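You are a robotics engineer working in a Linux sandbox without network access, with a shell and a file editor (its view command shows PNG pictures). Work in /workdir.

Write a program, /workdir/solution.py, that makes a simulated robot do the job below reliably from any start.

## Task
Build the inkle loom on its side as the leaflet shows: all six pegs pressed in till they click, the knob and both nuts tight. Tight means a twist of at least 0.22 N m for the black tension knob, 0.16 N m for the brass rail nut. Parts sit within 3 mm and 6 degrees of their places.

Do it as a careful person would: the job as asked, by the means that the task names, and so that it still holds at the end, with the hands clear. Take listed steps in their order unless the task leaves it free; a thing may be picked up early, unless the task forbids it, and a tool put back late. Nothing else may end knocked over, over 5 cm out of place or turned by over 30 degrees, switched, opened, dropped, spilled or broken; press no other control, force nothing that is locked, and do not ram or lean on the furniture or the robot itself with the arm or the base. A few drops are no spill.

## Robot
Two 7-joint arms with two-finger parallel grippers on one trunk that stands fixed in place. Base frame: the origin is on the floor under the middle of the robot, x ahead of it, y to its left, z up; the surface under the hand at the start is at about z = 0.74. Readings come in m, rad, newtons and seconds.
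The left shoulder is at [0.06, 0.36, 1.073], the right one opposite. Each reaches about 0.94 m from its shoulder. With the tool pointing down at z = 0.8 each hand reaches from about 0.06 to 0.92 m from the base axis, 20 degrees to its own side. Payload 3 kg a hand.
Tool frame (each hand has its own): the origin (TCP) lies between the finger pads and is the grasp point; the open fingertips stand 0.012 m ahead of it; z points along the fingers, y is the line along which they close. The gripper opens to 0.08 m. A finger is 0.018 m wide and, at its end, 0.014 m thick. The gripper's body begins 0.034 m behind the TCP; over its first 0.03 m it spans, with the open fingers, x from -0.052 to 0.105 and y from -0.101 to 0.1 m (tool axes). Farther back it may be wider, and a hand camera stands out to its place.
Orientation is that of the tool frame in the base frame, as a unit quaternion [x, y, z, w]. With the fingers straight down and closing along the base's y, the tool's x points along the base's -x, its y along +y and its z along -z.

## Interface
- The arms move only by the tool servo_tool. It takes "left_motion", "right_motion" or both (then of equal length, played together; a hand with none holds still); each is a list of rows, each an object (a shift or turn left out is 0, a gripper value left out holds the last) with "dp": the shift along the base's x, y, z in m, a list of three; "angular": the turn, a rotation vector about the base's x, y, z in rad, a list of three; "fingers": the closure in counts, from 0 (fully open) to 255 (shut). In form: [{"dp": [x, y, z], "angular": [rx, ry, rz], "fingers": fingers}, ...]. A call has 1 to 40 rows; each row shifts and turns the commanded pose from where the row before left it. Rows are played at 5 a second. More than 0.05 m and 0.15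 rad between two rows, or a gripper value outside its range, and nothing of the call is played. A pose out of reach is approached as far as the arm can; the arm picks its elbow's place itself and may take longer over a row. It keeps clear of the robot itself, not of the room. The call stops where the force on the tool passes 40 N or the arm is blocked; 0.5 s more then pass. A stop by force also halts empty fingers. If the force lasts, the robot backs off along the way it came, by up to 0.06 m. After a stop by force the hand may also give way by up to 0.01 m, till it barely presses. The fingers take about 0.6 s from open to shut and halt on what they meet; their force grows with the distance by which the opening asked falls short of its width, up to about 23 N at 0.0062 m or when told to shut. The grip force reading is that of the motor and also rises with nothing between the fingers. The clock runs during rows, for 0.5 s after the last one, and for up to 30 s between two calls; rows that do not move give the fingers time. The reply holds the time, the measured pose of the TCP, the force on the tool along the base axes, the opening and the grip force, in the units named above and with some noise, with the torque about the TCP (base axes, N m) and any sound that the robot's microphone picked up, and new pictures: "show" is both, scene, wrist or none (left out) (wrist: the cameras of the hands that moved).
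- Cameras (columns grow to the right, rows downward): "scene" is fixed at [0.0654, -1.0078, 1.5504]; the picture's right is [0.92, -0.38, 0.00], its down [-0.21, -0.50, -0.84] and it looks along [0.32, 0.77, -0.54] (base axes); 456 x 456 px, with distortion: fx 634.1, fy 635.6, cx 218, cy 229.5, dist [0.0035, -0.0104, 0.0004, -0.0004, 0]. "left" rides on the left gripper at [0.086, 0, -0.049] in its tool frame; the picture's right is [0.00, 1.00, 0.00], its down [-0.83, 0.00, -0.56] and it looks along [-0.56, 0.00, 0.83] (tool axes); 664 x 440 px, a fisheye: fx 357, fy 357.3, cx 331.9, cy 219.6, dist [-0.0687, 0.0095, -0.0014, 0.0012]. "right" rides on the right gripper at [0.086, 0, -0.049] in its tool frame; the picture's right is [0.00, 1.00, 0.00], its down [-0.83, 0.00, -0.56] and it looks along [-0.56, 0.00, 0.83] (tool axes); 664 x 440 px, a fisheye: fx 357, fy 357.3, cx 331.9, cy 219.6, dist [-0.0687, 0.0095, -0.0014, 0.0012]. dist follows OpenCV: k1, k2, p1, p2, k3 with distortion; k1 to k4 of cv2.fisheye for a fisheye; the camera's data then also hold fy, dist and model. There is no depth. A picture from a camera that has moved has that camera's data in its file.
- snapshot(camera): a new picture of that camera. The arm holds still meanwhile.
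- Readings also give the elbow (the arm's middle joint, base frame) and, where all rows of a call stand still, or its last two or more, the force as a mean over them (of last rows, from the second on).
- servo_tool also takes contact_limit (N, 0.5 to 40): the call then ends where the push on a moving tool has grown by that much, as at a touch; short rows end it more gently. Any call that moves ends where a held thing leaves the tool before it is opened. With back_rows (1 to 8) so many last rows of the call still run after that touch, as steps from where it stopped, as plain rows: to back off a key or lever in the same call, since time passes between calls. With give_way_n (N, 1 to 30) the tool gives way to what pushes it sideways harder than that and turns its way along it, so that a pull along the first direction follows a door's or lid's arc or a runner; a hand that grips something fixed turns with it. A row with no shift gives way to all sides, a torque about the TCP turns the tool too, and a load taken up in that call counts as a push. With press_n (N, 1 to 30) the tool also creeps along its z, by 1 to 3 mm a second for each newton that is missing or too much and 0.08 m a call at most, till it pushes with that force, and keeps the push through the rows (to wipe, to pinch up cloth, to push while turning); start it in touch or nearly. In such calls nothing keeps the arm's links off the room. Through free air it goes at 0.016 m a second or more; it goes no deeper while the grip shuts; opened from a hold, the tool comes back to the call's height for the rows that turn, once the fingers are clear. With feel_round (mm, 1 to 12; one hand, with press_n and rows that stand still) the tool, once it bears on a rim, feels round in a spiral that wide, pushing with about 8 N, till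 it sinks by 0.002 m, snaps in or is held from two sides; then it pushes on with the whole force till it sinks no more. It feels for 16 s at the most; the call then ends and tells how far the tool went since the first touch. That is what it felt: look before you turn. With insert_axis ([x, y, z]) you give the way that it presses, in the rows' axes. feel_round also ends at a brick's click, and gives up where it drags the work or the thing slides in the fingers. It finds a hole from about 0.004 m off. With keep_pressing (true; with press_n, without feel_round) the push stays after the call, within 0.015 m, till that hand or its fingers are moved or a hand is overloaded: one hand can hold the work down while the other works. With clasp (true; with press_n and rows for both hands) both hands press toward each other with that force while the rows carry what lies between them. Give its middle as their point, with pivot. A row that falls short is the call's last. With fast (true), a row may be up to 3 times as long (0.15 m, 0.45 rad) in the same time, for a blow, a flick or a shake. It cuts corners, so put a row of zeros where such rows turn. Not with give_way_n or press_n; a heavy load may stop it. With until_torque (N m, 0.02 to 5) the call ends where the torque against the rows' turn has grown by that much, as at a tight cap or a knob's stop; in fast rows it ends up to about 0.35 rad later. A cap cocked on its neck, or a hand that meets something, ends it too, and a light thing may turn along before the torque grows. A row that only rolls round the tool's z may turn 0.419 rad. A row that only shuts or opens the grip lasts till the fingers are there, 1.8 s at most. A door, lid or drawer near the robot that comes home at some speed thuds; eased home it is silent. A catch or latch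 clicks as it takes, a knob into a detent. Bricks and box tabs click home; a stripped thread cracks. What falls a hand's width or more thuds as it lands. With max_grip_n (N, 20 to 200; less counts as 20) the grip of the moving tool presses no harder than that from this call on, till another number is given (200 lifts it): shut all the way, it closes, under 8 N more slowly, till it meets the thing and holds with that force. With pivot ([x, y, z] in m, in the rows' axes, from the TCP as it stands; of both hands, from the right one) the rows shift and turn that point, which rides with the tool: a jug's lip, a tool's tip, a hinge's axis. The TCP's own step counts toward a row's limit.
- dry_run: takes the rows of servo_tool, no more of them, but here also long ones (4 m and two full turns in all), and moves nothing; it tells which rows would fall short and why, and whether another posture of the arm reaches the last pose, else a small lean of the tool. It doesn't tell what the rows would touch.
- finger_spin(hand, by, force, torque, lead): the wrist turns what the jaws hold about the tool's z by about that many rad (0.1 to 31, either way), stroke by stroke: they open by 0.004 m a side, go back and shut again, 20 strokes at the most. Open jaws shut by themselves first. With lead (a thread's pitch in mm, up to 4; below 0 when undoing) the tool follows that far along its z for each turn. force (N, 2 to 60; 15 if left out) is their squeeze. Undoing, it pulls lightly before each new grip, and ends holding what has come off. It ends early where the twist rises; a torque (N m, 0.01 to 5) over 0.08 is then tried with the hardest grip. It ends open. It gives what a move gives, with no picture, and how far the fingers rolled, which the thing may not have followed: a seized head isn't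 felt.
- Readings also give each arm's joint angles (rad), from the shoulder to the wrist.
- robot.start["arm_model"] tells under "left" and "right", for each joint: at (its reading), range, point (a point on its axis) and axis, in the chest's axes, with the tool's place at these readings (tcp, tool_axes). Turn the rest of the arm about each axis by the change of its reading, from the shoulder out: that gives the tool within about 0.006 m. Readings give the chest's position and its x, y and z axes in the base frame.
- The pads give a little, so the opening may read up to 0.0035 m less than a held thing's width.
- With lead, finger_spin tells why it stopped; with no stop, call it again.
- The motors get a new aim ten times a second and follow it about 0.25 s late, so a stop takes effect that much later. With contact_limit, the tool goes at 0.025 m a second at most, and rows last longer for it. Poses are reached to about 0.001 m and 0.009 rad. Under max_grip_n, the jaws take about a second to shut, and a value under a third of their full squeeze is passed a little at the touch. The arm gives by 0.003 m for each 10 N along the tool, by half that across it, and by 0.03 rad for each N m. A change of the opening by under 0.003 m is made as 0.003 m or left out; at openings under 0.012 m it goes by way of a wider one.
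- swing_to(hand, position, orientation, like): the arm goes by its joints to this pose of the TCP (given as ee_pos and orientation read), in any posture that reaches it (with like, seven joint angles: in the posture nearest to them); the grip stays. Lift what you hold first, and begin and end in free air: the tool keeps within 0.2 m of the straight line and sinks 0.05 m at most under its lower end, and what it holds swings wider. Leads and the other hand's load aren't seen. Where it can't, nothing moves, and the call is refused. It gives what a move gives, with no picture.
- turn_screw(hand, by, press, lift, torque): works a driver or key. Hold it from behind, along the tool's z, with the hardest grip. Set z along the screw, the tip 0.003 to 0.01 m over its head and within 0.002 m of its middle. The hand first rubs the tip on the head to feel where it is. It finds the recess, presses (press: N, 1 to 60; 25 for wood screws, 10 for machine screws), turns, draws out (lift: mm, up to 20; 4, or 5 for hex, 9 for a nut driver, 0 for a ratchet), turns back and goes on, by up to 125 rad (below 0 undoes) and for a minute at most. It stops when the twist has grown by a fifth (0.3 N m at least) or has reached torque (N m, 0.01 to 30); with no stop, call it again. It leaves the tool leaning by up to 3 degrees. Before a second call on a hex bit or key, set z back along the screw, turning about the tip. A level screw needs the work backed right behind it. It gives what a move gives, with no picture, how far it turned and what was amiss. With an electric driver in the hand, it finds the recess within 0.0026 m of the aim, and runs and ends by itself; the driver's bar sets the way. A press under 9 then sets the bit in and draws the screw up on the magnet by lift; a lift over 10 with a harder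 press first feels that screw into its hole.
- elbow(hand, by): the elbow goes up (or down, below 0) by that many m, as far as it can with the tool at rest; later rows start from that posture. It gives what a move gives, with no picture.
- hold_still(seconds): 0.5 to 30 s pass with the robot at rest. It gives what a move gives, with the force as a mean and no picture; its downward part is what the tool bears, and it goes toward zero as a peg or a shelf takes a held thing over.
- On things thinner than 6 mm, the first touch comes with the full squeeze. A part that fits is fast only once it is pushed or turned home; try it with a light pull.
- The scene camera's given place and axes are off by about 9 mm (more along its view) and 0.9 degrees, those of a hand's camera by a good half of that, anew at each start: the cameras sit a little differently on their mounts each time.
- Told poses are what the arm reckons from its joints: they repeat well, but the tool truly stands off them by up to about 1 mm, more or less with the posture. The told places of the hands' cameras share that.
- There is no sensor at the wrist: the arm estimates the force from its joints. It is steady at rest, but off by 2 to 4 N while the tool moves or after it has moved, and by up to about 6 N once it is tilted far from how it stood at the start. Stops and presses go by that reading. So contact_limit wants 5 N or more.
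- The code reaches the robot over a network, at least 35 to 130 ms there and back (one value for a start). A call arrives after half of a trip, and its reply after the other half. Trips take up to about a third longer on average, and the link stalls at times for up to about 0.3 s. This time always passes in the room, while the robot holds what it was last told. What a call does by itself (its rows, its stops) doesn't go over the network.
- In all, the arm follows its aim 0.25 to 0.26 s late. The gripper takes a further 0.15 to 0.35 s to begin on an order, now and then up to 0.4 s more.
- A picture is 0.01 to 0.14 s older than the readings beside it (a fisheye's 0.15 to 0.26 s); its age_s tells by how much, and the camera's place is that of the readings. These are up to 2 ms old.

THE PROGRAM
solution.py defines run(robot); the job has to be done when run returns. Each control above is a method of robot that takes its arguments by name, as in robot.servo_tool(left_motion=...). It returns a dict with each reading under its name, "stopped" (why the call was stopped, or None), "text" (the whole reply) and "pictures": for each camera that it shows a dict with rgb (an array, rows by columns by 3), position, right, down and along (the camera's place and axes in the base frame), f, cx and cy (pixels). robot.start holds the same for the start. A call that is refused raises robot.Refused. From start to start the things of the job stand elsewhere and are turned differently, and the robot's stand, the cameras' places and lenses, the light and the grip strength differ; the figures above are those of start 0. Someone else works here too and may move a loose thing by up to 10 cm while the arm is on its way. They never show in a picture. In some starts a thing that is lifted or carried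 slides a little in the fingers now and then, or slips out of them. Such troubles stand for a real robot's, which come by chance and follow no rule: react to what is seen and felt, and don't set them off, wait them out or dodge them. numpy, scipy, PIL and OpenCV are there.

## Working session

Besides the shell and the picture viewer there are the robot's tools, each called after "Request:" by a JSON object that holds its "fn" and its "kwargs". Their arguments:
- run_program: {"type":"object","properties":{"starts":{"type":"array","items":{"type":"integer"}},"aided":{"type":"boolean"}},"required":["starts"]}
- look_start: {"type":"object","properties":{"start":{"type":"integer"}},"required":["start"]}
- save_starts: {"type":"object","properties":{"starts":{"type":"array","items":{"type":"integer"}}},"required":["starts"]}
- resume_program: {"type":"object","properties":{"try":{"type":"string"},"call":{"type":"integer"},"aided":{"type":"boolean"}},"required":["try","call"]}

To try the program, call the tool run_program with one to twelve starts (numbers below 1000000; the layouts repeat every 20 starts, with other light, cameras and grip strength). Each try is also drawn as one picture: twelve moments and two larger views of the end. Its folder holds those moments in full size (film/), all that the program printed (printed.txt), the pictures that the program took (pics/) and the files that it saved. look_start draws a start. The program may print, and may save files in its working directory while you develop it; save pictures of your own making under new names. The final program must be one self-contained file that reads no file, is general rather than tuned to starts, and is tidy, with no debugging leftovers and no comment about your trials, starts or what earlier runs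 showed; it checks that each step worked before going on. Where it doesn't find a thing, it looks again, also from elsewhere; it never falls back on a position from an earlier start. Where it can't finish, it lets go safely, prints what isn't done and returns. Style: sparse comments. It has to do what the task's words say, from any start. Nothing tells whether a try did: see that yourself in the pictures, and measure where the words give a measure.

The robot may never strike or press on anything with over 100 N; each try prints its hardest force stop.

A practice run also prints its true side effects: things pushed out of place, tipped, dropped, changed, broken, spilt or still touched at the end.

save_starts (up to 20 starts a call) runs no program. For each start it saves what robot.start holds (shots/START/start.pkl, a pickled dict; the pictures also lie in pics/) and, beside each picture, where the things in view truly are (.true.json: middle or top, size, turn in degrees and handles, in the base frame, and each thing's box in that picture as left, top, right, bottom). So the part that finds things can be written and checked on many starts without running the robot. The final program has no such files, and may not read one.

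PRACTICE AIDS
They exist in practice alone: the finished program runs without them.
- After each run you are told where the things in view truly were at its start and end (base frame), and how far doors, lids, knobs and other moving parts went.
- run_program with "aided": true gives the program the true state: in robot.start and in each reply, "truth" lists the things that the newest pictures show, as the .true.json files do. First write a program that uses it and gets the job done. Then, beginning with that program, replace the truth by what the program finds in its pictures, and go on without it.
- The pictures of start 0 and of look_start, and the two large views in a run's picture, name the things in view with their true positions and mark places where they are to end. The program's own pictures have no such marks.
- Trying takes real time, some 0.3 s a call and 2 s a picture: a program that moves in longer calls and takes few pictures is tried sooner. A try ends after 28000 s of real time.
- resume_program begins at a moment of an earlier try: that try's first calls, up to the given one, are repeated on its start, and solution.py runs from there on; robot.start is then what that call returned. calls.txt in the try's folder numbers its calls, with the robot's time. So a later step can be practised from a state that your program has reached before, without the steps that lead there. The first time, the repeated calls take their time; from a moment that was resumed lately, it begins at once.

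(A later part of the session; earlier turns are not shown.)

```bash
cd /workdir; cat src/1_base.py src/2_shapes.py src/3_vision.py
```

```text
"""Builds the inkle loom: six pegs, washer, sleeve, knob, rail and two nuts."""
from collections import namedtuple
from contextlib import suppress
from dataclasses import dataclass
from functools import lru_cache
from itertools import combinations, cycle, product

import cv2
import numpy as np
from scipy.spatial.transform import Rotation

MM = 0.001
X, Y, Z = np.eye(3)
DOWN = np.diag([-1.0, 1.0, -1.0])
BOARD_Z, FRAME_Z = 0.75, 0.769
LOW_Z, SAFE_Z = 0.855, 0.895


class Trouble(Exception):
    """A step did not work out."""


# ---------------------------------------------------------------- geometry

def rot(vector):
    return Rotation.from_rotvec(vector).as_matrix()


def rotvec(matrix):
    return Rotation.from_matrix(matrix).as_rotvec()


def pose(position=(0, 0, 0), axes=np.eye(3)):
    T = np.eye(4)
    T[:3, :3], T[:3, 3] = axes, position
    return T


def inverse(T):
    return pose(-T[:3, 3] @ T[:3, :3], T[:3, :3].T)


def apply(T, points):
    return np.asarray(points) @ T[:3, :3].T + T[:3, 3]


def shifted(T, by):
    return pose(T[:3, 3] + by, T[:3, :3])


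def raised(T, level):
    return shifted(T, Z * max(0, level - T[2, 3]))


def length(v):
    return np.linalg.norm(v, axis=-1)


def unit(v):
    return v / (length(v)[..., None] + 1e-12)


def angle(a, b):
    return np.arctan2(length(np.cross(a, b)), np.dot(a, b))


def wrap(a):
    return (a + np.pi) % (2 * np.pi) - np.pi


def heading(v):
    return np.arctan2(v[1], v[0])


def turn_onto(a, b):
    """The smallest rotation that lays direction a along b."""
    axis = np.cross(a, b)
    return rot(unit(axis if length(axis) > 1e-9 else X) * angle(a, b))


def hand_axes(yaw, pitch=0.0):
    """Fingers down, closing level; a positive pitch raises the camera's side."""
    return rot(Z * yaw) @ rot(Y * pitch) @ DOWN


# ---------------------------------------------------------------- shapes

Solid = namedtuple("Solid", "centre half round stuff")
Bore = namedtuple("Bore", "centre radius facing")


@dataclass(eq=False)
class Shape:
    name: str
    solids: list
    bores: list = ()


def block(x, y, z, stuff):
    low, high = np.array([x, y, z], float).T * MM
    return Solid((low + high) / 2, abs(high - low) / 2, False, stuff)


def rod(diameter, z, stuff, at=(0, 0)):
    half = np.array([diameter, diameter, z[1] - z[0]]) * MM / 2
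    return Solid(np.array([*at, np.mean(z)]) * MM, half, True, stuff)


def bores(diameter, z, at=(0, 0)):
    return [Bore(np.array([*at, h]) * MM, diameter * MM / 2, facing) for h, facing in zip(z[::-1], (1, -1))]


# Sizes are in mm. The frame's origin is the middle of its long beam's upper face.
HOLES = [(-35, 145), (-35, 82), (-35, 0), (65, 0), (130, 82), (130, 145)]
BOLT, STUDS = (-125, 113), [(-160, 0), (160, 0)]
BOLT_TIP, STUD_TIP, POST_TOP = 86, 104, 80
SOCKETS = list(product((-60, 0, 60), (-27.5, 27.5)))

FRAME = Shape("frame", [
    block((-180, 180), (-25, 25), (-19, 0), "wood"),
    block((-56, -14), (25, 167), (-19, 0), "wood"),
    block((109, 151), (25, 167), (-19, 0), "wood"),
    block((-180, -56), (92, 134), (-19, 0), "wood"),
    rod(8, (0, 57), "plain", BOLT), rod(8, (57, BOLT_TIP), "steel", BOLT),
    *[rod(19, (0, POST_TOP), "wood", at) for at in STUDS],
    *[rod(6, (POST_TOP, STUD_TIP), "steel", at) for at in STUDS],
], [bore for at in HOLES for bore in bores(12.3, (0,), at)])
LOOM = Shape("loom", [block((-180, 180), (-25, 167), (-300, 300), "plain")])
BOARD = Shape("board", [block((-161.6, 161.6), (-366.6, 366.6), (-0.5, 0), "green")])
FLOOR = Shape("floor", [block((-166, 166), (-371, 371), (-10, 0), "plain"),
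                        block((-220, 900), (-1500, 1500), (-60, -10), "plain")])
RESTS = Shape("rests", [*[block((-155, -100), (y - 5, y + 5), (0, 7), "wood") for y in (-100, 100)],
                        block((-86, -34), (-258, -242), (0, 7), "wood")])
LEAFLET = Shape("leaflet", [block((-9, 10), (-220, 220), (0, 330), "plain")])
LEAFLET_ROOM = Shape("leaflet", [block((0, 10), (-450, 450), (0, 330), "plain")])
LEAFLET_LEAN = rot(Y * 0.62)
HOLDER = Shape("holder", [block((-85, 85), (-52.5, 52.5), (-18, 0), "dark wood")])
PEG = Shape("peg", [rod(19, (-80, -1.7), "wood"), rod(12, (-88.8, -80), "wood"), rod(7, (-91, -88.8), "plain")])
WASHER = Shape("washer", [rod(31.8, (-1.5, 1.5), "steel")], bores(9.5, (-1.5, 1.5)))
SLEEVE = Shape("sleeve", [rod(27.8, (-35, 35), "dark wood")], bores(9, (-35, 35)))
KNOB = Shape("knob", [rod(37, (-4.7, 5.2), "black"), rod(19, (-11.5, -4.7), "black")], bores(8.5, (-11.5, 5.5)))
NUT = Shape("nut", [rod(23.2, (-4.7, 5.2), "brass"), rod(14, (-11.5, -4.7), "brass")], bores(6.4, (-11.5, 5.5)))
RAIL = Shape("rail", [block((-180, 180), (-16, 16), (-6, 6), "dark wood")],
             [bore for at in STUDS for bore in bores(7.4, (-6, 6), at)])
GRIPPER = Shape("gripper", [block(*spans, "plain") for spans in (
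    ((-24, 24), (-102, 102), (-60, -34)), ((-33, 33), (-102, 102), (-110, -60)), ((-53, -24), (-20, 20), (-88, -46)),
    ((66, 90), (-17, 17), (-60, -45)), ((66, 106), (-17, 17), (-90, -53)),
    ((-55, 55), (-90, 90), (-150, -110)), ((-55, 55), (-55, 55), (-280, -150)))])


def finger_shape(opening):
    gap = opening / MM / 2
    tiers = ((0, 14, (-8, 12)), (3, 20, (-20, -8)), (6, 27, (-34, -20)))
    return Shape("fingers", [block((-9.5, 9.5), side * np.array([gap + inner, gap + outer]), z, "plain")
                             for side in (-1, 1) for inner, outer, z in tiers])


class Thing:
    """A shape at a pose, which is given in the frame of its parent if it has one."""

    def __init__(self, shape, local, parent=None):
        self.shape, self.local, self.parent = shape, local, parent

    @property
    def T(self):
        return self.local if self.parent is None else self.parent.T @ self.local

    @property
    def position(self):
        return self.T[:3, 3]

    @property
    def axis(self):
        return self.T[:3, 2]

    @property
    def bottom(self):
        return apply(self.T, skin(self.shape))[:, 2].min()

    def put(self, T, parent=None):
        self.local, self.parent = T if parent is None else inverse(parent.T) @ T, parent
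        return self

    def copy(self):
        return Thing(self.shape, self.T.copy())

    def only(self, stuff):
        return Thing(Shape(stuff, [solid for solid in self.shape.solids if solid.stuff == stuff]), self.T)


def surface_points(solid, spacing):
    ticks = [np.linspace(-h, h, int(2 * h / spacing) + 2) for h in solid.half]
    if solid.round:
        turn = np.linspace(0, 2 * np.pi, int(6.3 * solid.half[0] / spacing) + 8, endpoint=False)
        points = np.array([(solid.half[0] * np.cos(a), solid.half[0] * np.sin(a), z) for a in turn for z in ticks[2]])
    else:
        points = np.stack(np.meshgrid(*ticks), -1).reshape(-1, 3)
        points = points[(abs(points) > solid.half - 1e-9).any(1)]
    return points + solid.centre


def skin(shape, spacing=0.004):
    return np.vstack([surface_points(s, spacing) for s in shape.solids])


@lru_cache
def hand_skin(*openings):
    """Points on the fingers, at these openings, and on the rest of the hand."""
    return (np.vstack([skin(finger_shape(opening)) for opening in openings]),
            np.vstack([surface_points(s, 0.007 if s.centre[2] > -0.08 else 0.018) for s in GRIPPER.solids]))


class Scene:
    """The solids of some things, for distances and sight lines."""

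    def __init__(self, things):
        pairs = [(thing.T, solid) for thing in things for solid in thing.shape.solids]
        self.axes = np.array([T[:3, :3] for T, _ in pairs]).reshape(-1, 3, 3)
        self.centre = np.array([apply(T, s.centre) for T, s in pairs]).reshape(-1, 3)
        self.half = np.array([s.half for _, s in pairs]).reshape(-1, 3)
        self.round = np.array([s.round for _, s in pairs], bool)
        self.stuff = np.array([s.stuff for _, s in pairs] + ["nothing"])

    def keep(self, which):
        self.axes, self.centre, self.half = self.axes[which], self.centre[which], self.half[which]
        self.round, self.stuff = self.round[which], self.stuff[np.append(which, True)]
        return self

    def above(self, z):
        return self.keep(self.centre[:, 2] + (abs(self.axes[:, 2]) * self.half).sum(1) > z)

    def distances(self, points, which=slice(None)):
        q = abs((points - self.centre[which, None]) @ self.axes[which])
        rods = self.round[which]
        q[rods, :, :2] = np.hypot(q[rods, :, 0], q[rods, :, 1])[..., None]
        q -= self.half[which, None]
        q[rods, :, 1] = -1
        return length(np.maximum(q, 0)) + np.minimum(q.max(2), 0)

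    def clearance(self, points, enough=0.03):
        middle = points.mean(0)
        near = self.distances(middle[None])[:, 0] < length(points - middle).max() + enough
        return min(self.distances(points, near).min(), enough) if near.any() else enough

    def toward(self, origin, points):
        """Drops the solids that lie well off the sight lines to the points."""
        middle = points.mean(0)
        line = origin + np.linspace(0, 1.6, 24)[:, None] * (middle - origin)
        return self.keep(self.distances(line).min(1) < 1.6 * length(points - middle).max() + length(line[1] - line[0]))

    def cast(self, origin, rays):
        """How far each ray goes and what stuff it meets."""
        o = (origin - self.centre[:, None]) @ self.axes
        d = rays @ self.axes + 1e-12
        a, b = (-self.half[:, None] - o) / d, (self.half[:, None] - o) / d
        enter, leave = np.minimum(a, b).max(2), np.maximum(a, b).min(2)
        o, d, radius = o[self.round, :, :2], d[self.round, :, :2], self.half[self.round, :1]
        dd, od = (d * d).sum(2), (o * d).sum(2)
        root = od * od - dd * ((o * o).sum(2) - radius ** 2)
        chord = np.sqrt(np.maximum(root, 0))
        enter[self.round] = np.maximum(enter[self.round], (-od - chord) / dd)
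        leave[self.round] = np.where(root > 0, np.minimum(leave[self.round], (chord - od) / dd), -1)
        reach = np.vstack([np.where((enter < leave) & (enter > 0), enter, np.inf), np.full(len(rays), 9.0)])
        return reach.min(0), self.stuff[reach.argmin(0)]


# ---------------------------------------------------------------- pictures

CAMERA = np.array([0.086, 0.0, -0.049])
GAZE = np.array([-0.5625, 0.0, 0.8268])
BOARD_TONE = np.array([-0.22, -0.19, -0.5])
SILHOUETTE, CREASE, BORE = range(3)


class Lens:
    """What is learnt of one camera: its mounting error (a shift, then a turn) and its grey."""

    def __init__(self):
        self.error, self.grey = np.zeros(6), None


class View:
    """A picture of a hand's fisheye camera."""

    def __init__(self, picture, fingers, lens):
        self.fingers, self.lens = fingers, lens
        axes = np.array([picture["right"], picture["down"], picture["along"]]).T
        self.told = pose(picture["position"], rot(rotvec(axes)))
        self.focal = np.array([picture["f"], picture["fy"]])
        self.middle = np.array([picture["cx"], picture["cy"]])
        self.bend = np.append(picture["dist"][3::-1], 1)
        self.rgb = picture["rgb"].astype(np.float32)
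        if lens.grey is None:
            spots = self.project(np.mgrid[0.35:0.66:0.004, -0.3:0.3:0.004, BOARD_Z:1][..., 0].T)
            seen = tones(sample(cv2.blur(self.rgb, (5, 5)), spots)[self.shows(spots)])
            lens.grey = np.median(seen[seen[:, 0] < np.percentile(seen[:, 0], 40)], 0) - BOARD_TONE

    @property
    def T(self):
        return self.told @ pose(self.lens.error[:3], rot(self.lens.error[3:]))

    def project(self, points):
        q = apply(inverse(self.T), points)
        r = length(q[..., :2]) + 1e-12
        theta = np.arctan2(r, q[..., 2])
        return self.middle + self.focal * q[..., :2] * (theta * np.polyval(self.bend, theta ** 2) / r)[..., None]

    def rays(self, pixels):
        q = (np.asarray(pixels, float) - self.middle) / self.focal
        theta = bent = length(q)
        for _ in range(8):
            theta = bent / np.polyval(self.bend, theta ** 2)
        return np.concatenate([unit(q) * np.sin(theta)[..., None], np.cos(theta)[..., None]], -1) @ self.T[:3, :3].T

    def on_level(self, pixels, z):
        rays, eye = self.rays(pixels), self.T[:3, 3]
        return eye + rays * ((z - eye[2]) / np.minimum(rays[..., 2:], -0.01))

    def pixels(self):
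        return np.mgrid[:self.rgb.shape[1], :self.rgb.shape[0]].T

    def shows(self, pixels, margin=6):
        size = np.array(self.rgb.shape[1::-1])
        inside = ((pixels > margin) & (pixels < size - 1 - margin)).all(-1)
        return inside & (length((pixels - self.middle) / self.focal) < 0.95)

    def mask(self, things, grow=0):
        image = np.zeros(self.rgb.shape[:2], np.uint8)
        for thing in things:
            for solid in thing.shape.solids:
                pixels = self.project(apply(thing.T, surface_points(solid, 0.03)))
                pixels = pixels[length((pixels - self.middle) / self.focal) < 1.3]
                if len(pixels):
                    cv2.fillConvexPoly(image, cv2.convexHull(np.int32(pixels * 8)), 1, shift=3)
        return cv2.dilate(image, np.ones((2 * grow + 1,) * 2)) > 0

    def hidden(self, things):
        return self.mask([self.fingers], 8) | self.mask(things, 2)

    def likeness(self, stuff):
        return likeness(stuff, tones(cv2.GaussianBlur(self.rgb, (0, 0), 1.0)) - self.lens.grey)


def sample(image, pixels):
    pixels = pixels.astype(np.float32)
    return cv2.remap(image, pixels[..., 0], pixels[..., 1], cv2.INTER_LINEAR, borderMode=cv2.BORDER_REPLICATE)


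def tones(rgb):
    """Red over green, blue over green and brightness, all as logarithms."""
    red, green, blue = np.moveaxis(np.log(rgb + 4), -1, 0)
    return np.stack([red - green, blue - green, green], -1)


def ramp(x, zero, one):
    return np.clip((x - zero) / (one - zero), 0, 1)


def likeness(stuff, tone, shaded=False):
    red, blue, light = np.moveaxis(tone, -1, 0)
    if stuff == "wood" and shaded:
        return ramp(red, 0.07, 0.16)
    if stuff == "green":
        return ramp(red, -0.06, -0.14)
    brass = ramp(blue - 0.2 * light, -0.5, -0.68)
    if stuff == "brass":
        return brass
    if stuff in ("wood", "dark wood"):
        dark = ramp(0.5 * red + 0.8 * blue - 0.35 * light, -0.1, 0.02)
        return ramp(red, 0.07, 0.16) * (dark if stuff == "dark wood" else (1 - dark) * (1 - brass))
    neutral = ramp(red, -0.13, -0.05) * ramp(red, 0.2, 0.12) * ramp(blue, -0.3, -0.16)
    return neutral * (ramp(light, -0.35, -0.6) if stuff == "black" else ramp(light, -0.6, -0.2))


# ---------------------------------------------------------------- fitting shapes to edges

def circle(radius, spacing):
    turn = np.linspace(0, 2 * np.pi, max(12, int(6.3 * radius / spacing)), endpoint=False)
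    return np.stack([np.cos(turn), np.sin(turn), 0 * turn], 1)


def outline(shape, eye, spacing):
    """Points on the edges that face the eye: place, tangent, outward way, kind and stuff."""
    found = []

    def add(points, tangent, outward, kind, stuff):
< truncated lines 387-426 >
... max(length(T[:3, 3] - eye), 0.09) / view.focal[0] * (3 if size < 0.06 else 6)
    local, tangent, outward, kind, stuff = outline(thing.shape, apply(inverse(T), eye), spacing)
    points, tangent, outward = apply(T, local), tangent @ T[:3, :3].T, outward @ T[:3, :3].T
    across = unit(np.cross(points - eye, tangent))
    across *= np.sign((across * outward).sum(1))[:, None]
    pixels, depth = view.project(points), length(points - eye)
    scene = Scene([thing, view.fingers, *others]).toward(eye, points)
    reach, behind = scene.cast(eye, unit(points + 0.9 * MM * across - eye))
    keep = view.shows(pixels) & (reach > depth - 3 * MM)
    keep &= ~((kind == SILHOUETTE) & (behind == stuff) & (reach < depth + 4 * MM))
    keep &= abs((unit(points - eye) * tangent).sum(1)) < 0.97
    kind = np.where((kind == SILHOUETTE) & (behind == stuff), CREASE, kind)
    local, points, tangent, across, pixels, kind, stuff = (
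        v[keep] for v in (local, points, tangent, across, pixels, kind, stuff))
    if not len(local):
        return local, pixels, pixels, np.zeros(0), kind
    run = unit(view.project(points + tangent * 1e-4) - pixels)
    normal = run[:, ::-1] * [1, -1]
    normal *= np.sign(((view.project(points + across * 1e-4) - pixels) * normal).sum(1))[:, None]
    steps = np.arange(-width - 3, width + 4)
    line = pixels[:, None] + steps[:, None] * normal[:, None]
    rgb = np.mean([sample(view.rgb, line + s * run[:, None]) for s in (-1.8, -0.6, 0.6, 1.8)], 0)
    change = (rgb[:, 3:-1] - rgb[:, 1:-3] + 0.3 * (rgb[:, 4:] - rgb[:, :-4])) / (rgb.mean(1, keepdims=True) + 12)
    brighter = change.mean(2)
    step = np.sqrt(brighter ** 2 + 5 * ((change - brighter[..., None]) ** 2).sum(2))
    before, peak, after = step[:, :-2], step[:, 1:-1], step[:, 2:]
    tone, like = tones(rgb) - view.lens.grey, np.zeros(rgb.shape[:2])
    for name in set(stuff):
        like[stuff == name] = likeness(name, tone[stuff == name], shaded=thing.shape is FRAME)
    inside, outside = (like[:, :-6] + like[:, 1:-5]) / 2, (like[:, 6:] + like[:, 5:-1]) / 2
    apt = np.choose(kind[:, None], [(0.2 + 0.8 * inside) * (1 - 0.7 * outside),
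                                    0.1 + 0.5 * inside * outside,
                                    (0.4 + 0.6 * inside) * (brighter[:, 1:-1] < 0)])
    score = apt * (peak >= np.maximum(before, after)) * peak ** 2 / (peak ** 2 + 0.15 ** 2)
    best = np.arange(len(score)), (score * np.exp(-0.5 * (steps[3:-3] / width) ** 2)).argmax(1)
    fraction = np.clip((after - before) / (2 * (2 * peak - before - after) + 1e-9), -0.5, 0.5)
    offset = steps[3:-3][best[1]] + fraction[best]
    return local, normal, pixels + offset[:, None] * normal, score[best], kind


def fit(thing, views, others, slack, widths=(6, 4, 2), lens=False):
    """Moves the thing onto its edges in the pictures and returns how well they agree, from 0 to 1.

    slack tells how far it may be off: shifts in mm and turns in degrees, in its parent's axes.
    """
    axes = np.eye(3) if thing.parent is None else thing.parent.T[:3, :3]
    sigma = np.array([*slack, 6, 6, 6, 0.6, 0.6, 0.6]) * np.tile([MM] * 3 + [np.pi / 180] * 3, 2) + 1e-7
    count, moved = 12 if lens else 6, np.append(np.zeros(6), views[0].lens.error)
    for width in widths:
        matches = [match_edges(view, thing, others, width) for view in views]
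        weight, kind = (np.concatenate([m[k] for m in matches]) for k in (3, 4))
        if len(weight) < 12:
            return 0.0
        for _ in range(3):
            rows, misses = [], []
            for view, (local, normal, seen, *_) in zip(views, matches):
                points, camera = apply(thing.T, local), view.T
                spots = view.project(points[:, None] + np.eye(4, 3, -1) * 1e-5)
                pull = ((spots[:, 1:] - spots[:, :1]) @ normal[..., None])[..., 0] * 1e5
                misses.append(((seen - spots[:, 0]) * normal).sum(1))
                rows.append(np.hstack([pull @ axes, np.cross(points - thing.position, pull) @ axes,
                                       -pull @ camera[:3, :3],
                                       -np.cross(points - camera[:3, 3], pull) @ camera[:3, :3]]))
            J, miss = np.vstack(rows)[:, :count], np.concatenate(misses)
            w = weight / (1 + (miss / (0.3 * width)) ** 2) * np.where(kind == BORE, 3, 1) / (0.5 * width) ** 2
            spin = np.zeros(count)
            spin[3:6] = thing.axis @ axes * 1e4 * thing.shape.solids[0].round
            step = np.linalg.solve(J.T @ (J * w[:, None]) + np.diag(sigma[:count] ** -2.0) + np.outer(spin, spin),
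                                   J.T @ (w * miss) - (moved / sigma ** 2)[:count])
            moved[:count] += step
            thing.put(pose(thing.position + axes @ step[:3], rot(axes @ step[3:6]) @ thing.T[:3, :3]), thing.parent)
            if lens:
                views[0].lens.error = moved[6:].copy()
    return float((weight * np.exp(-0.5 * (miss / 1.2) ** 2)).sum() / np.where(kind == CREASE, 0.6, 1).sum())


def quality(thing, view, others):
    return fit(thing.copy(), [view], others, [0] * 6, (2,))


# ---------------------------------------------------------------- finding things

def find_flat(shape, views, z, yaws, hidden=(), allowed=None):
    """The pose at which a flat thing's footprint best matches its colour, and that match."""
    cell, band, corner = 0.003, 6, np.array([0.05, -0.9])
    grid = np.mgrid[corner[0]:1.05:cell, corner[1]:0.9:cell, z:z + 0.5][..., 0].transpose(1, 2, 0)
    total, weight = np.zeros(grid.shape[:2]), np.full(grid.shape[:2], 1e-6)
    for view in views:
        pixels = view.project(grid)
        free = sample(np.float32(~view.hidden(hidden)), pixels) * view.shows(pixels)
        free = free / length(grid - view.T[:3, 3]) ** 4
        total += free * (sample(np.float32(view.likeness(shape.solids[0].stuff)), pixels) - 0.3)
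        weight += free
    chart = np.float32(total / weight if allowed is None else np.where(allowed(grid), total / weight, -0.3))
    plates = [s for s in shape.solids if not s.round]
    radius = int(max(length(abs(s.centre) + s.half) for s in plates) / cell) + band
    best = (-1, None)
    for yaw in yaws:
        inner = np.zeros((2 * radius + 1,) * 2, np.uint8)
        for plate in plates:
            corners = (surface_points(plate, 9) @ rot(Z * yaw).T)[:, 1::-1] / cell + radius
            cv2.fillConvexPoly(inner, cv2.convexHull(np.int32(corners * 8)), 1, shift=3)
        disc = cv2.getStructuringElement(cv2.MORPH_ELLIPSE, (2 * band + 1,) * 2)
        outer, inner = cv2.dilate(inner, disc) - inner, inner - cv2.erode(inner, disc)
        kernel = np.float32(inner / inner.sum() - outer / outer.sum())
        score = cv2.filter2D(chart, -1, kernel, borderType=cv2.BORDER_CONSTANT)
        at = np.unravel_index(score.argmax(), score.shape)
        if score[at] > best[0]:
            best = score[at], pose(grid[at], rot(Z * yaw))
    return best[1], best[0]


def find_sheet(views, poses):
    """Which pose of the leaflet has its lower rim lightest against the table, and by how much."""
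    rim = [((0, y, 0), -Z) for y in np.arange(-0.18, 0.19, 0.03)]
    rim += [((0, side * 0.21, z), side * Y) for side in (-1, 1) for z in (0.02, 0.04, 0.06, 0.08)]
    pairs = np.array([[point + outward * 0.007 * sign for point, outward in rim] for sign in (-1, 1)])
    points = np.einsum("nij,skj->snki", poses[:, :3, :3], pairs) + poses[:, None, :3, 3]
    total, count = 0, 1
    for view in views:
        light = cv2.morphologyEx(cv2.blur(tones(view.rgb)[..., 2], (3, 3)), cv2.MORPH_CLOSE, np.ones((9, 9)))
        free = np.float32(view.shows(view.pixels()) & ~view.hidden([]) & (view.likeness("green") < 0.3))
        inner, outer = view.project(points)
        seen = sample(free, inner) * sample(free, outer)
        total = total + (seen * np.clip(sample(light, inner) - sample(light, outer), -0.15, 0.15)).sum(1)
        count = count + seen.sum(1)
    contrast = total / (count + len(rim) / 2)
    return poses[contrast.argmax()], contrast.max()


def fit_best(thing, starts, views, others, slack, widths=(6, 4, 2), lead=0.0):
    """Fits from several poses and keeps the best; the first has a lead over the rest."""
    trials = [Thing(thing.shape, None).put(T, thing.parent) for T in starts]
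    qualities = [fit(trial, views, others, slack, widths) for trial in trials]
    best = np.argmax([qualities[0] + lead, *qualities[1:]])
    thing.local = trials[best].local
    return qualities[best]


def alike(shape, things):
    return [thing.only(shape.solids[0].stuff) for thing in things]


def blobs(view, shape, known, z):
    """Places at height z of the patches that have the shape's colour and about its size, with their likelihood."""
    like = view.likeness(shape.solids[0].stuff)
    free = view.shows(view.pixels()) & ~view.hidden(known)
    mask = cv2.morphologyEx(np.uint8((like > 0.5) & free), cv2.MORPH_OPEN, np.ones((4, 4)))
    count, labels, stats, middles = cv2.connectedComponentsWithStats(mask)
    width, height = 2 * shape.solids[0].half[1:]
    found = []
    for k in range(1, count):
        place = view.on_level(middles[k], z)
        area = stats[k, 4] * (length(place - view.T[:3, 3]) / view.focal[0]) ** 2 / (0.8 * width * max(width, height))
        if (0.03 if shape is PEG else 0.2) < area < 3:
            found.append((place, like[labels == k].mean() * min(area, 1, 1.5 / area)))
    return found


def overlap(thing, view, like, known):
    """How well the thing's silhouette covers its colour, from 0 to 1."""
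    mask = view.mask([thing])
    near = (cv2.dilate(np.uint8(mask), np.ones((17, 17))) > 0) & ~(known & ~mask)
    return like[mask].sum() / (mask.sum() + like[near & ~mask].sum() + 1e-6)


def crossing(views, pixels, near):
    """The point where the pixels' sight lines meet, drawn weakly toward near."""
    normal, right = 1e-3 * np.eye(3), 1e-3 * near
    for view, pixel in zip(views, pixels):
        ray = view.rays(pixel)
        across = np.eye(3) - np.outer(ray, ray)
        normal, right = normal + across, right + across @ view.T[:3, 3]
    return np.linalg.solve(normal, right)


def darkest_spot(view, shape, place):
    scale = view.focal[0] / length(place - view.T[:3, 3])
    light, size = tones(view.rgb)[..., 2], shape.bores[0].radius * scale
    contrast = cv2.GaussianBlur(light, (0, 0), 1.5 * size) - cv2.GaussianBlur(light, (0, 0), 0.5 * size)
    contrast[length(view.pixels() - view.project(place)) > shape.solids[0].half.max() * scale] = 0
    return np.unravel_index(contrast.argmax(), contrast.shape)[::-1]


def stances(tilts, step):
    return [rot(Z * yaw) @ rot(Y * tilt) for tilt in np.radians(tilts)
            for yaw in np.radians(np.arange(0, 360, step if tilt % np.pi else 360))]


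def peg_trials(views, guess, others):
    """Fallen pegs near the guess that would cover the most wood which nothing else accounts for."""
    heights = {90: (0.7495, 0.7595, 0.7785), 78: (0.755, 0.769), 65: (0.774, 0.794), 45: (0.786, 0.804)}
    lies = [(axes, z) for tilt in heights for axes in stances([tilt], 15) for z in heights[tilt]]
    grid = np.mgrid[-0.048:0.05:0.006, -0.048:0.05:0.006, 0:1].reshape(3, -1).T + [*guess[:2], 0]
    points = np.array([grid[:, None] + Z * z + np.outer(np.linspace(-0.04, 0.04, 9), axes[:, 2]) for axes, z in lies])
    votes = 0
    for view in views:
        like = likeness("wood", tones(view.rgb) - view.lens.grey, shaded=True)
        known = view.hidden([thing for thing in others if thing.shape is not FLOOR])
        gain = np.float32(np.where(known, 0.4 * like, like) - 0.4) * view.shows(view.pixels())
        gain = cv2.GaussianBlur(gain, (0, 0), 0.005 * view.focal[0] / length(guess - view.T[:3, 3]))
        votes += sample(gain, view.project(points.reshape(len(lies), -1, 3))).reshape(points.shape[:3]).sum(2)
    best = [(lies[k][0], points[k, votes[k].argmax(), 4]) for k in np.argsort(-votes.max(1))[:12]]
    return [Thing(PEG, pose(middle, axes) @ turn @ pose(Z * 0.0455))
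            for (axes, middle), turn in product(best, (pose(), pose(axes=DOWN)))]


def part_trials(shape, views, guess, others):
    """The part in every stance, set by its patches of colour, by what lies under it and by its bore."""
    pixels, trials = [], []
    for view in views:
        places = [place for place, _ in blobs(view, shape, alike(shape, others), guess[2])]
        place = min(places, key=lambda place: length(place - guess), default=guess)
        pixels.append(view.project(place if length(place - guess) < 0.05 else guess))
    middle = crossing(views, pixels, guess)
    for axes in {SLEEVE: stances((0, 90), 15), WASHER: [np.eye(3)]}.get(shape) or stances((0, 30, 50, 90, 180), 30):
        thing = Thing(shape, pose(middle, axes))
        centres = [view.pixels()[view.mask([thing])] for view in views]
        if all(len(c) for c in centres):
            trials.append(thing.put(shifted(thing.T, middle - crossing(views, [c.mean(0) for c in centres], middle))))
    ground = middle[2] + 0.02 - Scene(others).cast(middle + 0.02 * Z, -Z[None])[0][0]
    trials += [Thing(shape, shifted(thing.T, Z * (ground - thing.bottom))) for thing in trials]
    for pair in combinations(views, min(2, len(views))) if shape in (KNOB, NUT) else ():
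        mouth = crossing(pair, [darkest_spot(view, shape, middle) for view in pair], middle)
        trials += [Thing(shape, pose(mouth - axes @ shape.bores[int(axes[2, 2] < 0)].centre, axes))
                   for axes in stances((0, 25, 180), 30)]
    return trials


def recognise(shape, views, guess, others):
    """Finds a round part near the guess, however it lies. Returns it and how well it fits."""
    colours = [(view, view.likeness(shape.solids[0].stuff), view.mask(alike(shape, others), 2)) for view in views]

    def cover(thing):
        return np.mean([overlap(thing, *colour) for colour in colours])

    def refine(thing, widths, slack=(6, 6, 6, 20, 20, 20)):
        return fit(thing, views, others, slack, widths) * np.sqrt(cover(thing))

    trials = peg_trials(views, guess, others) if shape is PEG else part_trials(shape, views, guess, others)
    count, widths = (24, (12, 12, 6)) if shape in (PEG, SLEEVE) else (60, (6, 3))
    trials = sorted(trials, key=lambda thing: -cover(thing) - (abs(thing.axis[2]) > 0.99))[:count]
    trials = sorted(trials, key=lambda thing: -refine(thing, widths))[:6]
    score, thing = max([(refine(thing, (6, 4, 3, 2)), thing) for thing in trials], key=lambda pair: pair[0],
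                       default=(0.0, Thing(shape, pose(guess))))
    tilt = angle(thing.axis, Z)
    error = tilt - np.round(tilt / (np.pi / 2)) * np.pi / 2
    level = Thing(shape, pose(thing.position, rot(unit(np.cross(thing.axis, Z)) * error) @ thing.T[:3, :3]))
    if abs(error) < 0.3:
        level_score = refine(level, (4, 3, 2), (4, 4, 4, 0, 0, 10))
        if level_score > 0.9 * score or abs(error) < 0.04:
            return level, level_score
    return thing, score
```

```bash
cd /workdir; cat src/4_arm.py src/5_cell.py
```

```text
# ---------------------------------------------------------------- arms

class Chain:
    """Kinematics of one arm, for many postures at once."""

    def __init__(self, model, chest):
        self.rest = np.array(model["at"])
        self.low, self.high = np.array(model["range"]).T
        self.points = apply(chest, model["point"])
        self.axes = unit(np.array(model["axis"]) @ chest[:3, :3].T)
        self.tool = chest @ pose(model["tcp"], rot(rotvec(np.array(model["tool_axes"]).T)))
        self.shoulder = self.points[0]

    def forward(self, q):
        T, axes, points = np.tile(np.eye(4), (len(q), 1, 1)), [], []
        for axis, point, turn in zip(self.axes, self.points, (q - self.rest).T):
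            axes.append(T[:, :3, :3] @ axis)
            points.append(T[:, :3, :3] @ point + T[:, :3, 3])
            step = np.tile(np.eye(4), (len(q), 1, 1))
            step[:, :3, :3] = rot(turn[:, None] * axis)
            step[:, :3, 3] = point - step[:, :3, :3] @ point
            T = T @ step
        return T @ self.tool, np.stack(axes, 1), np.stack(points, 1)

    def solve(self, goals, seed=None):
        """Joint angles with the elbow up, and how far (rad) they stay from any limit."""
        goals = np.array(goals)
        q = np.tile([0.0, 0.1, 0.0, 2.0, 0.0, 1.0, 0.0] if seed is None else seed, (len(goals), 1))
        if seed is None:
            wrist = goals[:, :3, 3] - 0.2 * goals[:, :3, 2] - self.shoulder
            q[:, 0] = heading(wrist.T) * np.sign(self.axes[0, 2])
            T, axes, _ = self.forward(q)
            swing = np.einsum("nji,nj->ni", T[:, :3, :3], goals[:, :3, 1])
            middle = (self.low[6] + self.high[6]) / 2
            roll = np.arctan2(-swing[:, 0], swing[:, 1]) * np.sign((axes[:, 6] * T[:, :3, 2]).sum(1))
            q[:, 6] = middle + wrap(roll - middle)
        for k in range(24):
            T, axes, points = self.forward(q)
            miss = np.hstack([goals[:, :3, 3] - T[:, :3, 3],
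                              0.3 * rotvec(goals[:, :3, :3] @ T[:, :3, :3].transpose(0, 2, 1))])
            J = np.concatenate([np.cross(axes, T[:, None, :3, 3] - points), 0.3 * axes], 2)
            pull = -0.3 * q * [0, 0, 1, 0, 0, 0, 0] * (k < 16)
            rest = miss - np.einsum("nji,nj->ni", J, pull)
            step = pull + (J @ np.linalg.solve(J.transpose(0, 2, 1) @ J + 1e-4 * np.eye(6), rest[..., None]))[..., 0]
            q = np.clip(q + step / np.maximum(1, abs(step).max(1) / 0.4)[:, None], self.low, self.high)
        room = np.minimum(np.minimum(q - self.low, self.high - q).min(1), q[:, 3] - 0.6)
        return q, np.where(length(miss) < 0.001, room, -1.0)

    def forearm(self, q):
        """The middles of balls that cover the wrist and the forearm, which bulges toward the other arm."""
        _, axes, points = self.forward(q)
        wrist, back = points[:, 5], unit(points[:, 3] - points[:, 5])
        bulge = -0.07 * np.sign(self.shoulder[1]) * axes[:, 5]
        return np.array([wrist, wrist + 0.2 * back, *[wrist + bulge + way * back for way in (0, 0.07, 0.14)]])


class Arm:
    def __init__(self, robot, side, readings):
        self.robot, self.side, self.readings = robot, side, readings
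        chest = pose(readings["chest position"], np.array(readings["chest axes"]).T)
        self.chain = Chain(readings["arm_model"][side], chest)
        self.lens = Lens()
        self.load, self.shut, self.clicks = None, False, 0
        self.aim, self.snags = self.T, []

    def read(self, name):
        return np.array(self.readings[f"{self.side}_{name}"], float)

    @property
    def T(self):
        return pose(self.read("ee_pos"), Rotation.from_quat(self.read("orientation")).as_matrix())

    @property
    def opening(self):
        return float(self.read("width"))

    @property
    def gripping(self):
        return self.shut and self.opening > 0.005

    @property
    def push(self):
        return self.read("wrist_force")[2]

    def call(self, control, **arguments):
        reply = getattr(self.robot, control)(**arguments)
        self.readings.update(reply)
        self.clicks += "snap" in reply["text"]
        if self.load and (self.opening < 0.008 or "left the tool" in (reply["stopped"] or "")):
            part, self.load = self.load, None
            part.put(pose([*part.position[:2], BOARD_Z]))
            raise Trouble(f"the {part.shape.name} slipped out of the fingers")
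        return reply

    def play(self, rows, may_stop=False, **options):
        for first in range(0, len(rows), 40):
            reply = self.call("servo_tool", **{self.side + "_motion": rows[first:first + 40]}, **options)
            if reply["stopped"] and not may_stop:
                self.snags.append(self.aim)
                raise Trouble(f"the {self.side} hand was stopped on its way")
            if reply["stopped"]:
                break
        return reply

    def snagged(self, T):
        """Whether it was stopped more than once on the way to much the same pose."""
        return sum(length((T - snag)[:2, 3]) < 0.04 and length(rotvec(T[:3, :3] @ snag[:3, :3].T)) < 0.2
                   for snag in self.snags) > 1

    def line(self, goal, step=0.035):
        """Poses along the straight way to the goal."""
        shift, turn = goal[:3, 3] - self.T[:3, 3], rotvec(goal[:3, :3] @ self.T[:3, :3].T)
        count = int(max(length(shift) / step, length(turn) / 0.13)) + 1
        shares = np.arange(1, count + 1) / count
        return [pose(self.T[:3, 3] + share * shift, rot(share * turn) @ self.T[:3, :3]) for share in shares]

    def rows(self, poses):
        return [{"dp": (b[:3, 3] - a[:3, 3]).tolist(), "angular": rotvec(b[:3, :3] @ a[:3, :3].T).tolist()}
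                for a, b in zip([self.T] + poses, poses)]

    def move(self, goal, step=0.035, **options):
        return self.play(self.rows(self.line(goal, step)), **options)

    def shift(self, by, step=0.035, **options):
        return self.move(shifted(self.T, by), step, **options)

    def creep(self, goal):
        """Moves slowly, and gives up at a touch."""
        self.move(goal, 0.005, contact_limit=10)

    def settle(self, goal, tip=np.zeros(3), slew=0.012):
        """Trims the pose until this point of the tool is where the goal has it."""
        for _ in range(6):
            miss = apply(goal, tip) - apply(self.T, tip)
            turn = rotvec(goal[:3, :3] @ self.T[:3, :3].T)
            if length(turn) > 0.012:
                self.move(goal)
            elif length(miss[:2]) > 0.3 * MM or abs(miss[2]) > 0.8 * MM or abs(turn[2]) > slew:
                self.play([{"dp": (0.8 * miss).tolist(), "angular": [0, 0, 0.8 * turn[2]]}])
            else:
                return

    def lower(self, distance, step=0.002, up=Z):
        """Goes down until it has gone that far or bears on something; tells whether it does."""
        goal, left = self.T[:3, 3] @ up - distance, distance
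        while True:
            stopped = self.shift(-left * up, step, may_stop=True, contact_limit=5)["stopped"]
            before, left = left, self.T[:3, 3] @ up - goal
            if not stopped:
                return left > 2 * MM
            if before - left < MM:
                return True

    def press(self, force):
        """Pushes down in steps until something clicks or the force is reached; tells how far it sank under load."""
        idle, clicks, start, loaded = self.push, self.clicks, self.T[:3, 3], []
        for _ in range(int(force / 2) + 6):
            self.shift([*0.5 * (start - self.T[:3, 3])[:2], -2 * MM])
            if self.push - idle > 5:
                loaded.append(self.T[2, 3])
            if self.clicks > clicks or self.push - idle > force:
                break
        self.shift(Z * max(0, self.push - idle) / 2000)
        return max(loaded, default=start[2]) - self.T[2, 3]

    def open(self, width):
        self.shut = width == 0
        row = [{"fingers": int(np.clip(255 * (1 - width / 0.08), 0, 255))}]
        if self.play(row, may_stop=True)["stopped"]:
            self.shift(Z * MM)
            self.play(row)

    def rest(self, seconds=0.5):
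        return self.call("hold_still", seconds=seconds)

    def swing(self, goal, joints):
        """Goes to the goal by its joints, in stages that are no lower than the goal."""
        postures = np.linspace(self.read("joint angles"), joints, 5)[1:]
        for T, like in zip([*self.chain.forward(postures[:-1])[0], goal], postures):
            self.call("swing_to", hand=self.side, position=raised(T, goal[2, 3])[:3, 3].tolist(),
                      orientation=Rotation.from_matrix(T[:3, :3]).as_quat().tolist(), like=like.tolist())

    def points(self):
        """Points on the hand and its load, in the tool's frame."""
        points = hand_skin(round(self.opening, 3))
        return np.vstack([*points, apply(self.load.local, skin(self.load.shape))] if self.load else points)


# ---------------------------------------------------------------- moving and looking

WAY_DOWN = np.outer([0, 0.03, 0.06], Z)
MARGIN = 2 * MM


class Cell:
    """The two arms and what is known of the things before them."""

    def __init__(self, robot):
        self.robot, self.mishaps = robot, (Trouble, robot.Refused, ValueError, cv2.error)
        readings = dict(robot.start)
        self.arms = self.left, self.right = Arm(robot, "left", readings), Arm(robot, "right", readings)
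        self.board = Thing(BOARD, pose([0.5, 0, BOARD_Z]))
        self.floor, self.rests = (Thing(shape, pose(), self.board) for shape in (FLOOR, RESTS))
        self.leaflet = Thing(LEAFLET_ROOM, pose([0.185, 0, -0.01], LEAFLET_LEAN), self.board)
        self.things = [self.floor, self.rests, self.leaflet]
        self.margin = MARGIN

    def nearest(self, point):
        return self.left if point[1] > 0.02 else self.right

    def others(self, *without):
        return [thing for thing in self.things if thing not in without]

    def obstacles(self, *without):
        return Scene(self.others(self.left.load, self.right.load, *without))

    def room(self, arm, poses):
        """How far the joints stay from their limits at each pose; negative where the arm can't go."""
        joints, room = arm.chain.solve(poses)
        balls = arm.chain.forearm(joints)
        gaps = self.obstacles().distances(balls.reshape(-1, 3)).reshape(-1, len(poses)).min(0)
        return np.where((gaps < 0.07) | [arm.snagged(T) for T in poses], -1, room)

    def rate(self, arm, poses, openings, *without):
        """How much room the joints and the hand have at each pose; negative where it can't be used."""
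        room = np.minimum(self.room(arm, poses), arm.chain.solve([raised(T, 0.98) for T in poses])[1])
        scene, beside = self.obstacles(*without), self.obstacles(*without).above(poses[0][2, 3] - 6 * MM)
        merit = np.full(len(poses), -1.0)
        for k in np.flatnonzero(room > 0.18):
            fingers, body = (apply(poses[k], points) for points in hand_skin(*openings))

            def spare(scene, up=0):
                return min(scene.clearance(fingers + up), scene.clearance(body + up) - 2 * MM) - self.margin

            if all(spare(scene, up) > 0 for up in WAY_DOWN):
                merit[k] = min(room[k], 0.7) + 40 * min(spare(beside), 15 * MM)
        return merit

    def park(self, arm):
        side = np.sign(arm.chain.shoulder[1])
        if abs(arm.T[1, 3]) < 0.6 or arm.T[2, 3] < 1:
            self.cross(arm, pose([0.36, 0.64 * side, 1.03], hand_axes(0.7 * side)))

    def travel(self, arm, goal):
        self.park(self.right if arm is self.left else self.left)
        self.cross(arm, goal)

    def cross(self, arm, goal):
        """Goes up, across above everything, and down."""
        if not arm.load and arm.gripping:
            arm.open(arm.opening + 0.013)
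        points, scene, arm.aim = arm.points(), self.obstacles(), goal
        joints, room = arm.chain.solve([goal])
        if room[0] < 0:
            raise Trouble("a place is out of reach")

        def turning(count):
            share = np.arange(count + 1)[:, None] / count
            return arm.chain.forward(arm.read("joint angles") * (1 - share) + joints * share)[0][:, :3, :3]

        turns = turning(40)
        level = SAFE_Z - (points @ turns[:, 2].T).min()
        speed = length(rotvec(turns[1:] @ turns[:-1].transpose(0, 2, 1))).max() * 40
        count = int(max(length(goal[:3, 3] - arm.T[:3, 3]) / 0.04, speed / 0.13)) + 1
        for level in level + np.arange(0, 0.13, 0.03):
            start, end = raised(arm.T, level), raised(goal, level)
            way = [pose(*pair) for pair in zip(np.linspace(start[:3, 3], end[:3, 3], count + 1), turning(count))][1:]
            if all(scene.clearance(apply(T, points)) > 0.015 for T in way):
                break
        if start[2, 3] > arm.T[2, 3] + 2 * MM:
            arm.move(start, 0.025)
        sparse = arm.rows(way[::-1][::len(way) // 40 + 1][::-1])
        straight = "fall short" not in self.robot.dry_run(**{arm.side + "_motion": sparse})["text"]
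        if straight:
            arm.play(arm.rows(way))
        # With the upper arm upright, the shoulder's joints may wind up against each other.
        if not straight or abs(arm.read("joint angles") - joints).max() > 1.3:
            arm.move(raised(arm.T, level + 0.05))
            arm.swing(raised(goal, level + 0.05), arm.chain.solve([raised(goal, level + 0.05)], joints[0])[0][0])
        slow = max(0, LOW_Z - apply(goal, points)[:, 2].min())
        arm.move(shifted(goal, Z * slow), 0.025)
        if slow:
            arm.creep(goal)

    def snap(self, arm):
        arm.rest(0.5)
        picture = self.robot.snapshot(camera=arm.side)["pictures"][arm.side]
        return View(picture, Thing(finger_shape(arm.opening), arm.T), arm.lens)

    def look(self, arm, target, distance, yaw=0.0, pitch=0.3):
        """A picture of the target from about the given direction; yaw counts from the arm's own heading."""
        yaw += heading(target - arm.chain.shoulder)
        choices = sorted(product(np.arange(-6, 7) * 0.3, (0, -0.2, 0.2, -0.5), (0, 0.02, 0.05, 0.09, 0.14)),
                         key=lambda c: abs(c[0]) + 2 * abs(c[1]) + 10 * c[2])
        goals = []
        for turn, tip, back in choices:
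            axes = hand_axes(yaw + turn, max(pitch + tip, -0.3))
            goals.append(pose(target - axes @ (GAZE * (distance + back) + CAMERA), axes))
        points, scene = arm.points(), self.obstacles()
        for goal, room in zip(goals, self.room(arm, goals)):
            hand = apply(goal, points)
            if room > 0.2 and hand[:, 2].min() > LOW_Z and scene.clearance(hand) > 0.02:
                self.travel(arm, goal)
                return self.snap(arm)
        raise Trouble("there is no place to look from")
```

```bash
cd /workdir; cat src/6_bench.py
```

```text
# ---------------------------------------------------------------- keeping track of the kit

SEEN, WIDE = 0.3, (12, 8, 5, 3, 2)
PLATES = {BOARD: (BOARD_Z, range(-12, 13, 2), 0.3), FRAME: (FRAME_Z, range(0, 360, 4), 0.3),
          HOLDER: (0.768, range(0, 180, 3), 0.47), RAIL: (0.764, range(0, 180, 3), 0.6)}


class Bench(Cell):
    """Finds the parts and follows where they are."""

    def __init__(self, robot):
        super().__init__(robot)
        self.frame, self.holder, self.rail = (Thing(shape, pose()) for shape in (FRAME, HOLDER, RAIL))
        self.small = self.washer, self.sleeve, self.knob, *self.nuts = [
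            Thing(shape, pose()) for shape in (WASHER, SLEEVE, KNOB, NUT, NUT)]
        self.pegs = self.socketed()
        self.things += [self.frame, self.holder, self.rail, *self.small, *self.pegs]

    def socketed(self):
        """A peg for each socket of the holder, beginning on the side of the frame."""
        pegs = [Thing(PEG, pose(np.array([*at, 79]) * MM), self.holder) for at in SOCKETS]
        return sorted(pegs, key=lambda peg: length(peg.position - self.right.chain.shoulder))

    def within(self, points, far=0.2):
        """Whether the points lie where this kit is laid out."""
        x, y = np.moveaxis(apply(inverse(self.board.T), points)[..., :2], -1, 0)
        return (-0.22 < x) & (x < far) & (-0.6 < y) & (y < 0.53)

    def overview(self, arm, spot):
        return self.look(arm, spot, 0.4, -heading(spot - arm.chain.shoulder), 0.5)

    def scans(self, near):
        """Pictures from above, from one place after another, beginning near the given point."""
        spots = [apply(self.board.T, [x, y, 0]) for y in (0, -0.33, 0.33) for x in (0.03, -0.08)]
        for spot in sorted(spots, key=lambda spot: length(spot - near)):
            yield self.overview(self.nearest(spot), spot)

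    def survey(self):
        views = []
        for view in self.scans(self.board.position):
            views.append(view)
            if self.match(self.board, views) and self.match(self.frame, views):
                break
        else:
            raise Trouble("the frame on its board is not in sight")
        for arm, y in ((self.right, -0.33), (self.left, 0.33)):
            views.append(self.overview(arm, apply(self.board.T, [0.03, y, 0])))
            self.calibrate(arm)
        for plate in (self.board, self.holder, self.rail):
            self.match(plate, views)
        self.find_leaflet(views)
        for part in self.small:
            places = [(place, score - length(place - view.T[:3, 3]))
                      for view in views for place, score in self.candidates(part, view)]
            if places:
                part.put(pose(max(places, key=lambda pair: pair[1])[0]))
        self.count_pegs()

    def find_leaflet(self, views):
        """Narrows the room that is left for the leaflet to where it stands, if that is clearly seen."""
        turns = [rot(Z * yaw) @ LEAFLET_LEAN for yaw in np.arange(-0.39, 0.4, 0.03)]
        feet = product(np.arange(0.18, 0.3, 0.006), np.arange(-0.16, 0.17, 0.01), [-0.01])
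        poses = [pose(foot, turn) for foot, turn in product(feet, turns)]
        T, contrast = find_sheet(views, self.board.T @ poses)
        if contrast > 0.07:
            self.leaflet.put(T).shape = LEAFLET

    def calibrate(self, arm):
        """Learns how the hand's camera is mounted, from views of the frame."""
        for _ in range(3):
            middle = apply(self.frame.T, [0.02, 0.07, 0])
            views = [self.look(arm, middle, *way) for way in
                     ((0.26, -1.7, 0.1), (0.22, -0.9, 0.6), (0.3, 0, -0.1), (0.22, 0.7, 0.6), (0.25, 1.5, 0.1))]
            arm.lens.error = np.zeros(6)
            fit(self.frame, views, [], (20, 20, 0.3, 0, 0, 6), (20, *WIDE), lens=True)
            if min(quality(self.frame, view, []) for view in views) > SEEN:
                return
            arm.lens.error = np.zeros(6)
            self.find_plate(self.frame)
        raise Trouble("the camera could not be checked on the frame")

    def match(self, plate, views):
        """Finds a flat thing in the pictures; tells whether it is there."""
        z, yaws, least = PLATES[plate.shape]
        hidden, allowed = [self.holder] if plate is self.rail else [], None if plate is self.board else self.within
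        T, score = find_flat(plate.shape, views, z, np.radians(yaws), hidden, allowed)
        before, enough = plate.T, SEEN if views[0].lens.error.any() else SEEN / 2
        found = score > least and fit(plate.put(T), views, self.others(plate), (15, 15, 0.3, 0, 0, 4), WIDE) > enough
        if not found:
            plate.put(before)
        return found

    def find_plate(self, plate):
        if not any(self.match(plate, [view]) for view in self.scans(plate.position)):
            raise Trouble(f"the {plate.shape.name} is not in sight")

    def level(self, points):
        """The height of what lies flat under the points."""
        scene = Scene([self.floor, self.rests, self.frame, self.holder])
        scene.keep(~scene.round)
        return np.array([1 - scene.cast(np.array([x, y, 1]), -Z[None])[0][0] for x, y, _ in points])

    def sunk(self, part):
        """How deep the part would lie in the surface under its middle."""
        return self.level([part.position])[0] - part.bottom

    def raise_out(self, part):
        return part.put(shifted(part.T, Z * self.sunk(part) * (0 < self.sunk(part) < 0.004)), part.parent)

    def candidates(self, part, view):
        """Where the picture has something that may be this part, and how likely it is."""
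        known = alike(part.shape, self.others(part)) + [self.leaflet]
        middle, found = 0.025 if part is self.sleeve else 0.008, []
        for place, score in blobs(view, part.shape, known, FRAME_Z + middle):
            on_plate = self.level([place])[0] > FRAME_Z - 0.005
            place = place if on_plate else view.on_level(view.project(place), BOARD_Z + middle)
            if self.within(place, 0.33):
                unusual = on_plate or apply(inverse(self.board.T), place)[0] < -BOARD.solids[0].half[0]
                found.append((place, score * (0.5 if unusual else 1)))
        return found

    def examine(self, part, turn=0.0):
        """Looks at a loose round part and its neighbours from two sides and from above; tells whether it is there."""
        target, arm = part.position, self.nearest(part.position)
        views = [self.look(arm, target, 0.2, turn + yaw, pitch) for yaw, pitch in ((-0.9, -0.2), (0, 0.5), (0.9, -0.2))]
        found = []
        for thing in [part] + [thing for thing in self.small if thing.parent is None and thing is not part]:
            places = [(min(length(place - thing.position), 0.05) - 0.02 * score, place) for view in views
                      for place, score in self.candidates(thing, view) if length(place - target) < 0.14]
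            guesses = [place for _, place in sorted(places, key=lambda pair: pair[0])]
            for guess in [*guesses[:4], target] if thing is part else guesses[:1]:
                seen, score = recognise(thing.shape, views, guess, self.others(thing))
                resting = Scene(self.others(thing)).clearance(apply(seen.T, skin(seen.shape))) < 0.008
                if score > SEEN and resting and self.sunk(seen) < 0.012:
                    found.append(self.raise_out(thing.put(seen.T)))
                    break
        return part in found

    def find(self, part):
        """Brings the pose of a loose part up to date, searching for it if need be."""
        if part is self.rail:
            return self.find_rail()
        before = part.position
        if self.within(before, 0.33) and self.examine(part):
            if length(part.position - before) < 0.04 or self.examine(part):
                return
        for view, turn in zip(self.scans(before), cycle((0.7, 0, -0.7))):
            places = sorted(self.candidates(part, view), key=lambda pair: -pair[1])[:10]
            seen = [recognise(part.shape, [view], place, self.others(part)) for place, _ in places]
            seen.sort(key=lambda pair: -pair[1])
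            if any(self.examine(part.put(thing.T), turn) for thing, score in seen[:2] if score > SEEN / 3):
                return
        part.put(pose())
        raise Trouble(f"the {part.shape.name} is not in sight")

    def count_pegs(self):
        """Sees which sockets of the holder have a peg, and searches for the pegs that are missing."""
        self.find_plate(self.holder)
        middle, full = self.holder.position + 0.04 * Z, self.socketed()
        views = [self.look(self.nearest(middle), middle, 0.24, yaw, 0.1) for yaw in (-0.9, 0.9)]
        waiting = [peg for peg in self.pegs if peg.parent in (None, self.holder)]
        lost = [peg.T for peg in waiting if peg.parent is None]
        others = self.others(*waiting)
        fit(self.holder, views, self.others(self.holder, *waiting) + full, (4, 4, 0.5, 0, 0, 2))
        standing = [peg for peg in full if fit(peg, views, others, (1.5, 1.5, 1, 1, 1, 0), (4, 2)) > SEEN]
        for peg, seen in zip(waiting[::-1], standing[::-1]):
            peg.put(seen.T, self.holder)
        for peg in waiting[::-1][len(standing):]:
            self.find(peg.put(lost.pop() if lost else self.holder.T))

    def find_rail(self):
        for _ in range(2):
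            rail, arm = self.rail, self.nearest(self.rail.position)
            if self.within(rail.position):
                ahead = wrap(2 * heading(rail.T[:3, 1])) / 2 - heading(rail.position - arm.chain.shoulder)
                views = [self.look(arm, rail.position, 0.25, *way) for way in ((ahead, 0.6), (ahead - 1, 0.2))]
                self.match(rail, views)
                starts = [rail.T @ pose(axes=rot(X * roll)) for roll in (0, -0.4, 0.4)]
                if fit_best(rail, starts, views, self.others(rail), (10, 10, 10, 20, 20, 20), WIDE) > 0.5:
                    return
            self.find_plate(rail)
        raise Trouble("the rail is not clearly seen")

    def sight(self, plate, view, *guesses):
        """Follows the frame or the holder in a close picture."""
        before, trials = plate.T, []
        for T in (before, *guesses):
            trials.append((fit(plate.put(T), [view], self.others(plate), (4, 4, 0.5, 0, 0, 2), (12, 7, 4, 2)), plate.T))
        score, T = max(trials, key=lambda trial: trial[0])
        plate.put(T if score > 0.45 else before)
        if score <= 0.45:
            raise Trouble(f"the {plate.shape.name} is not where it was")
```

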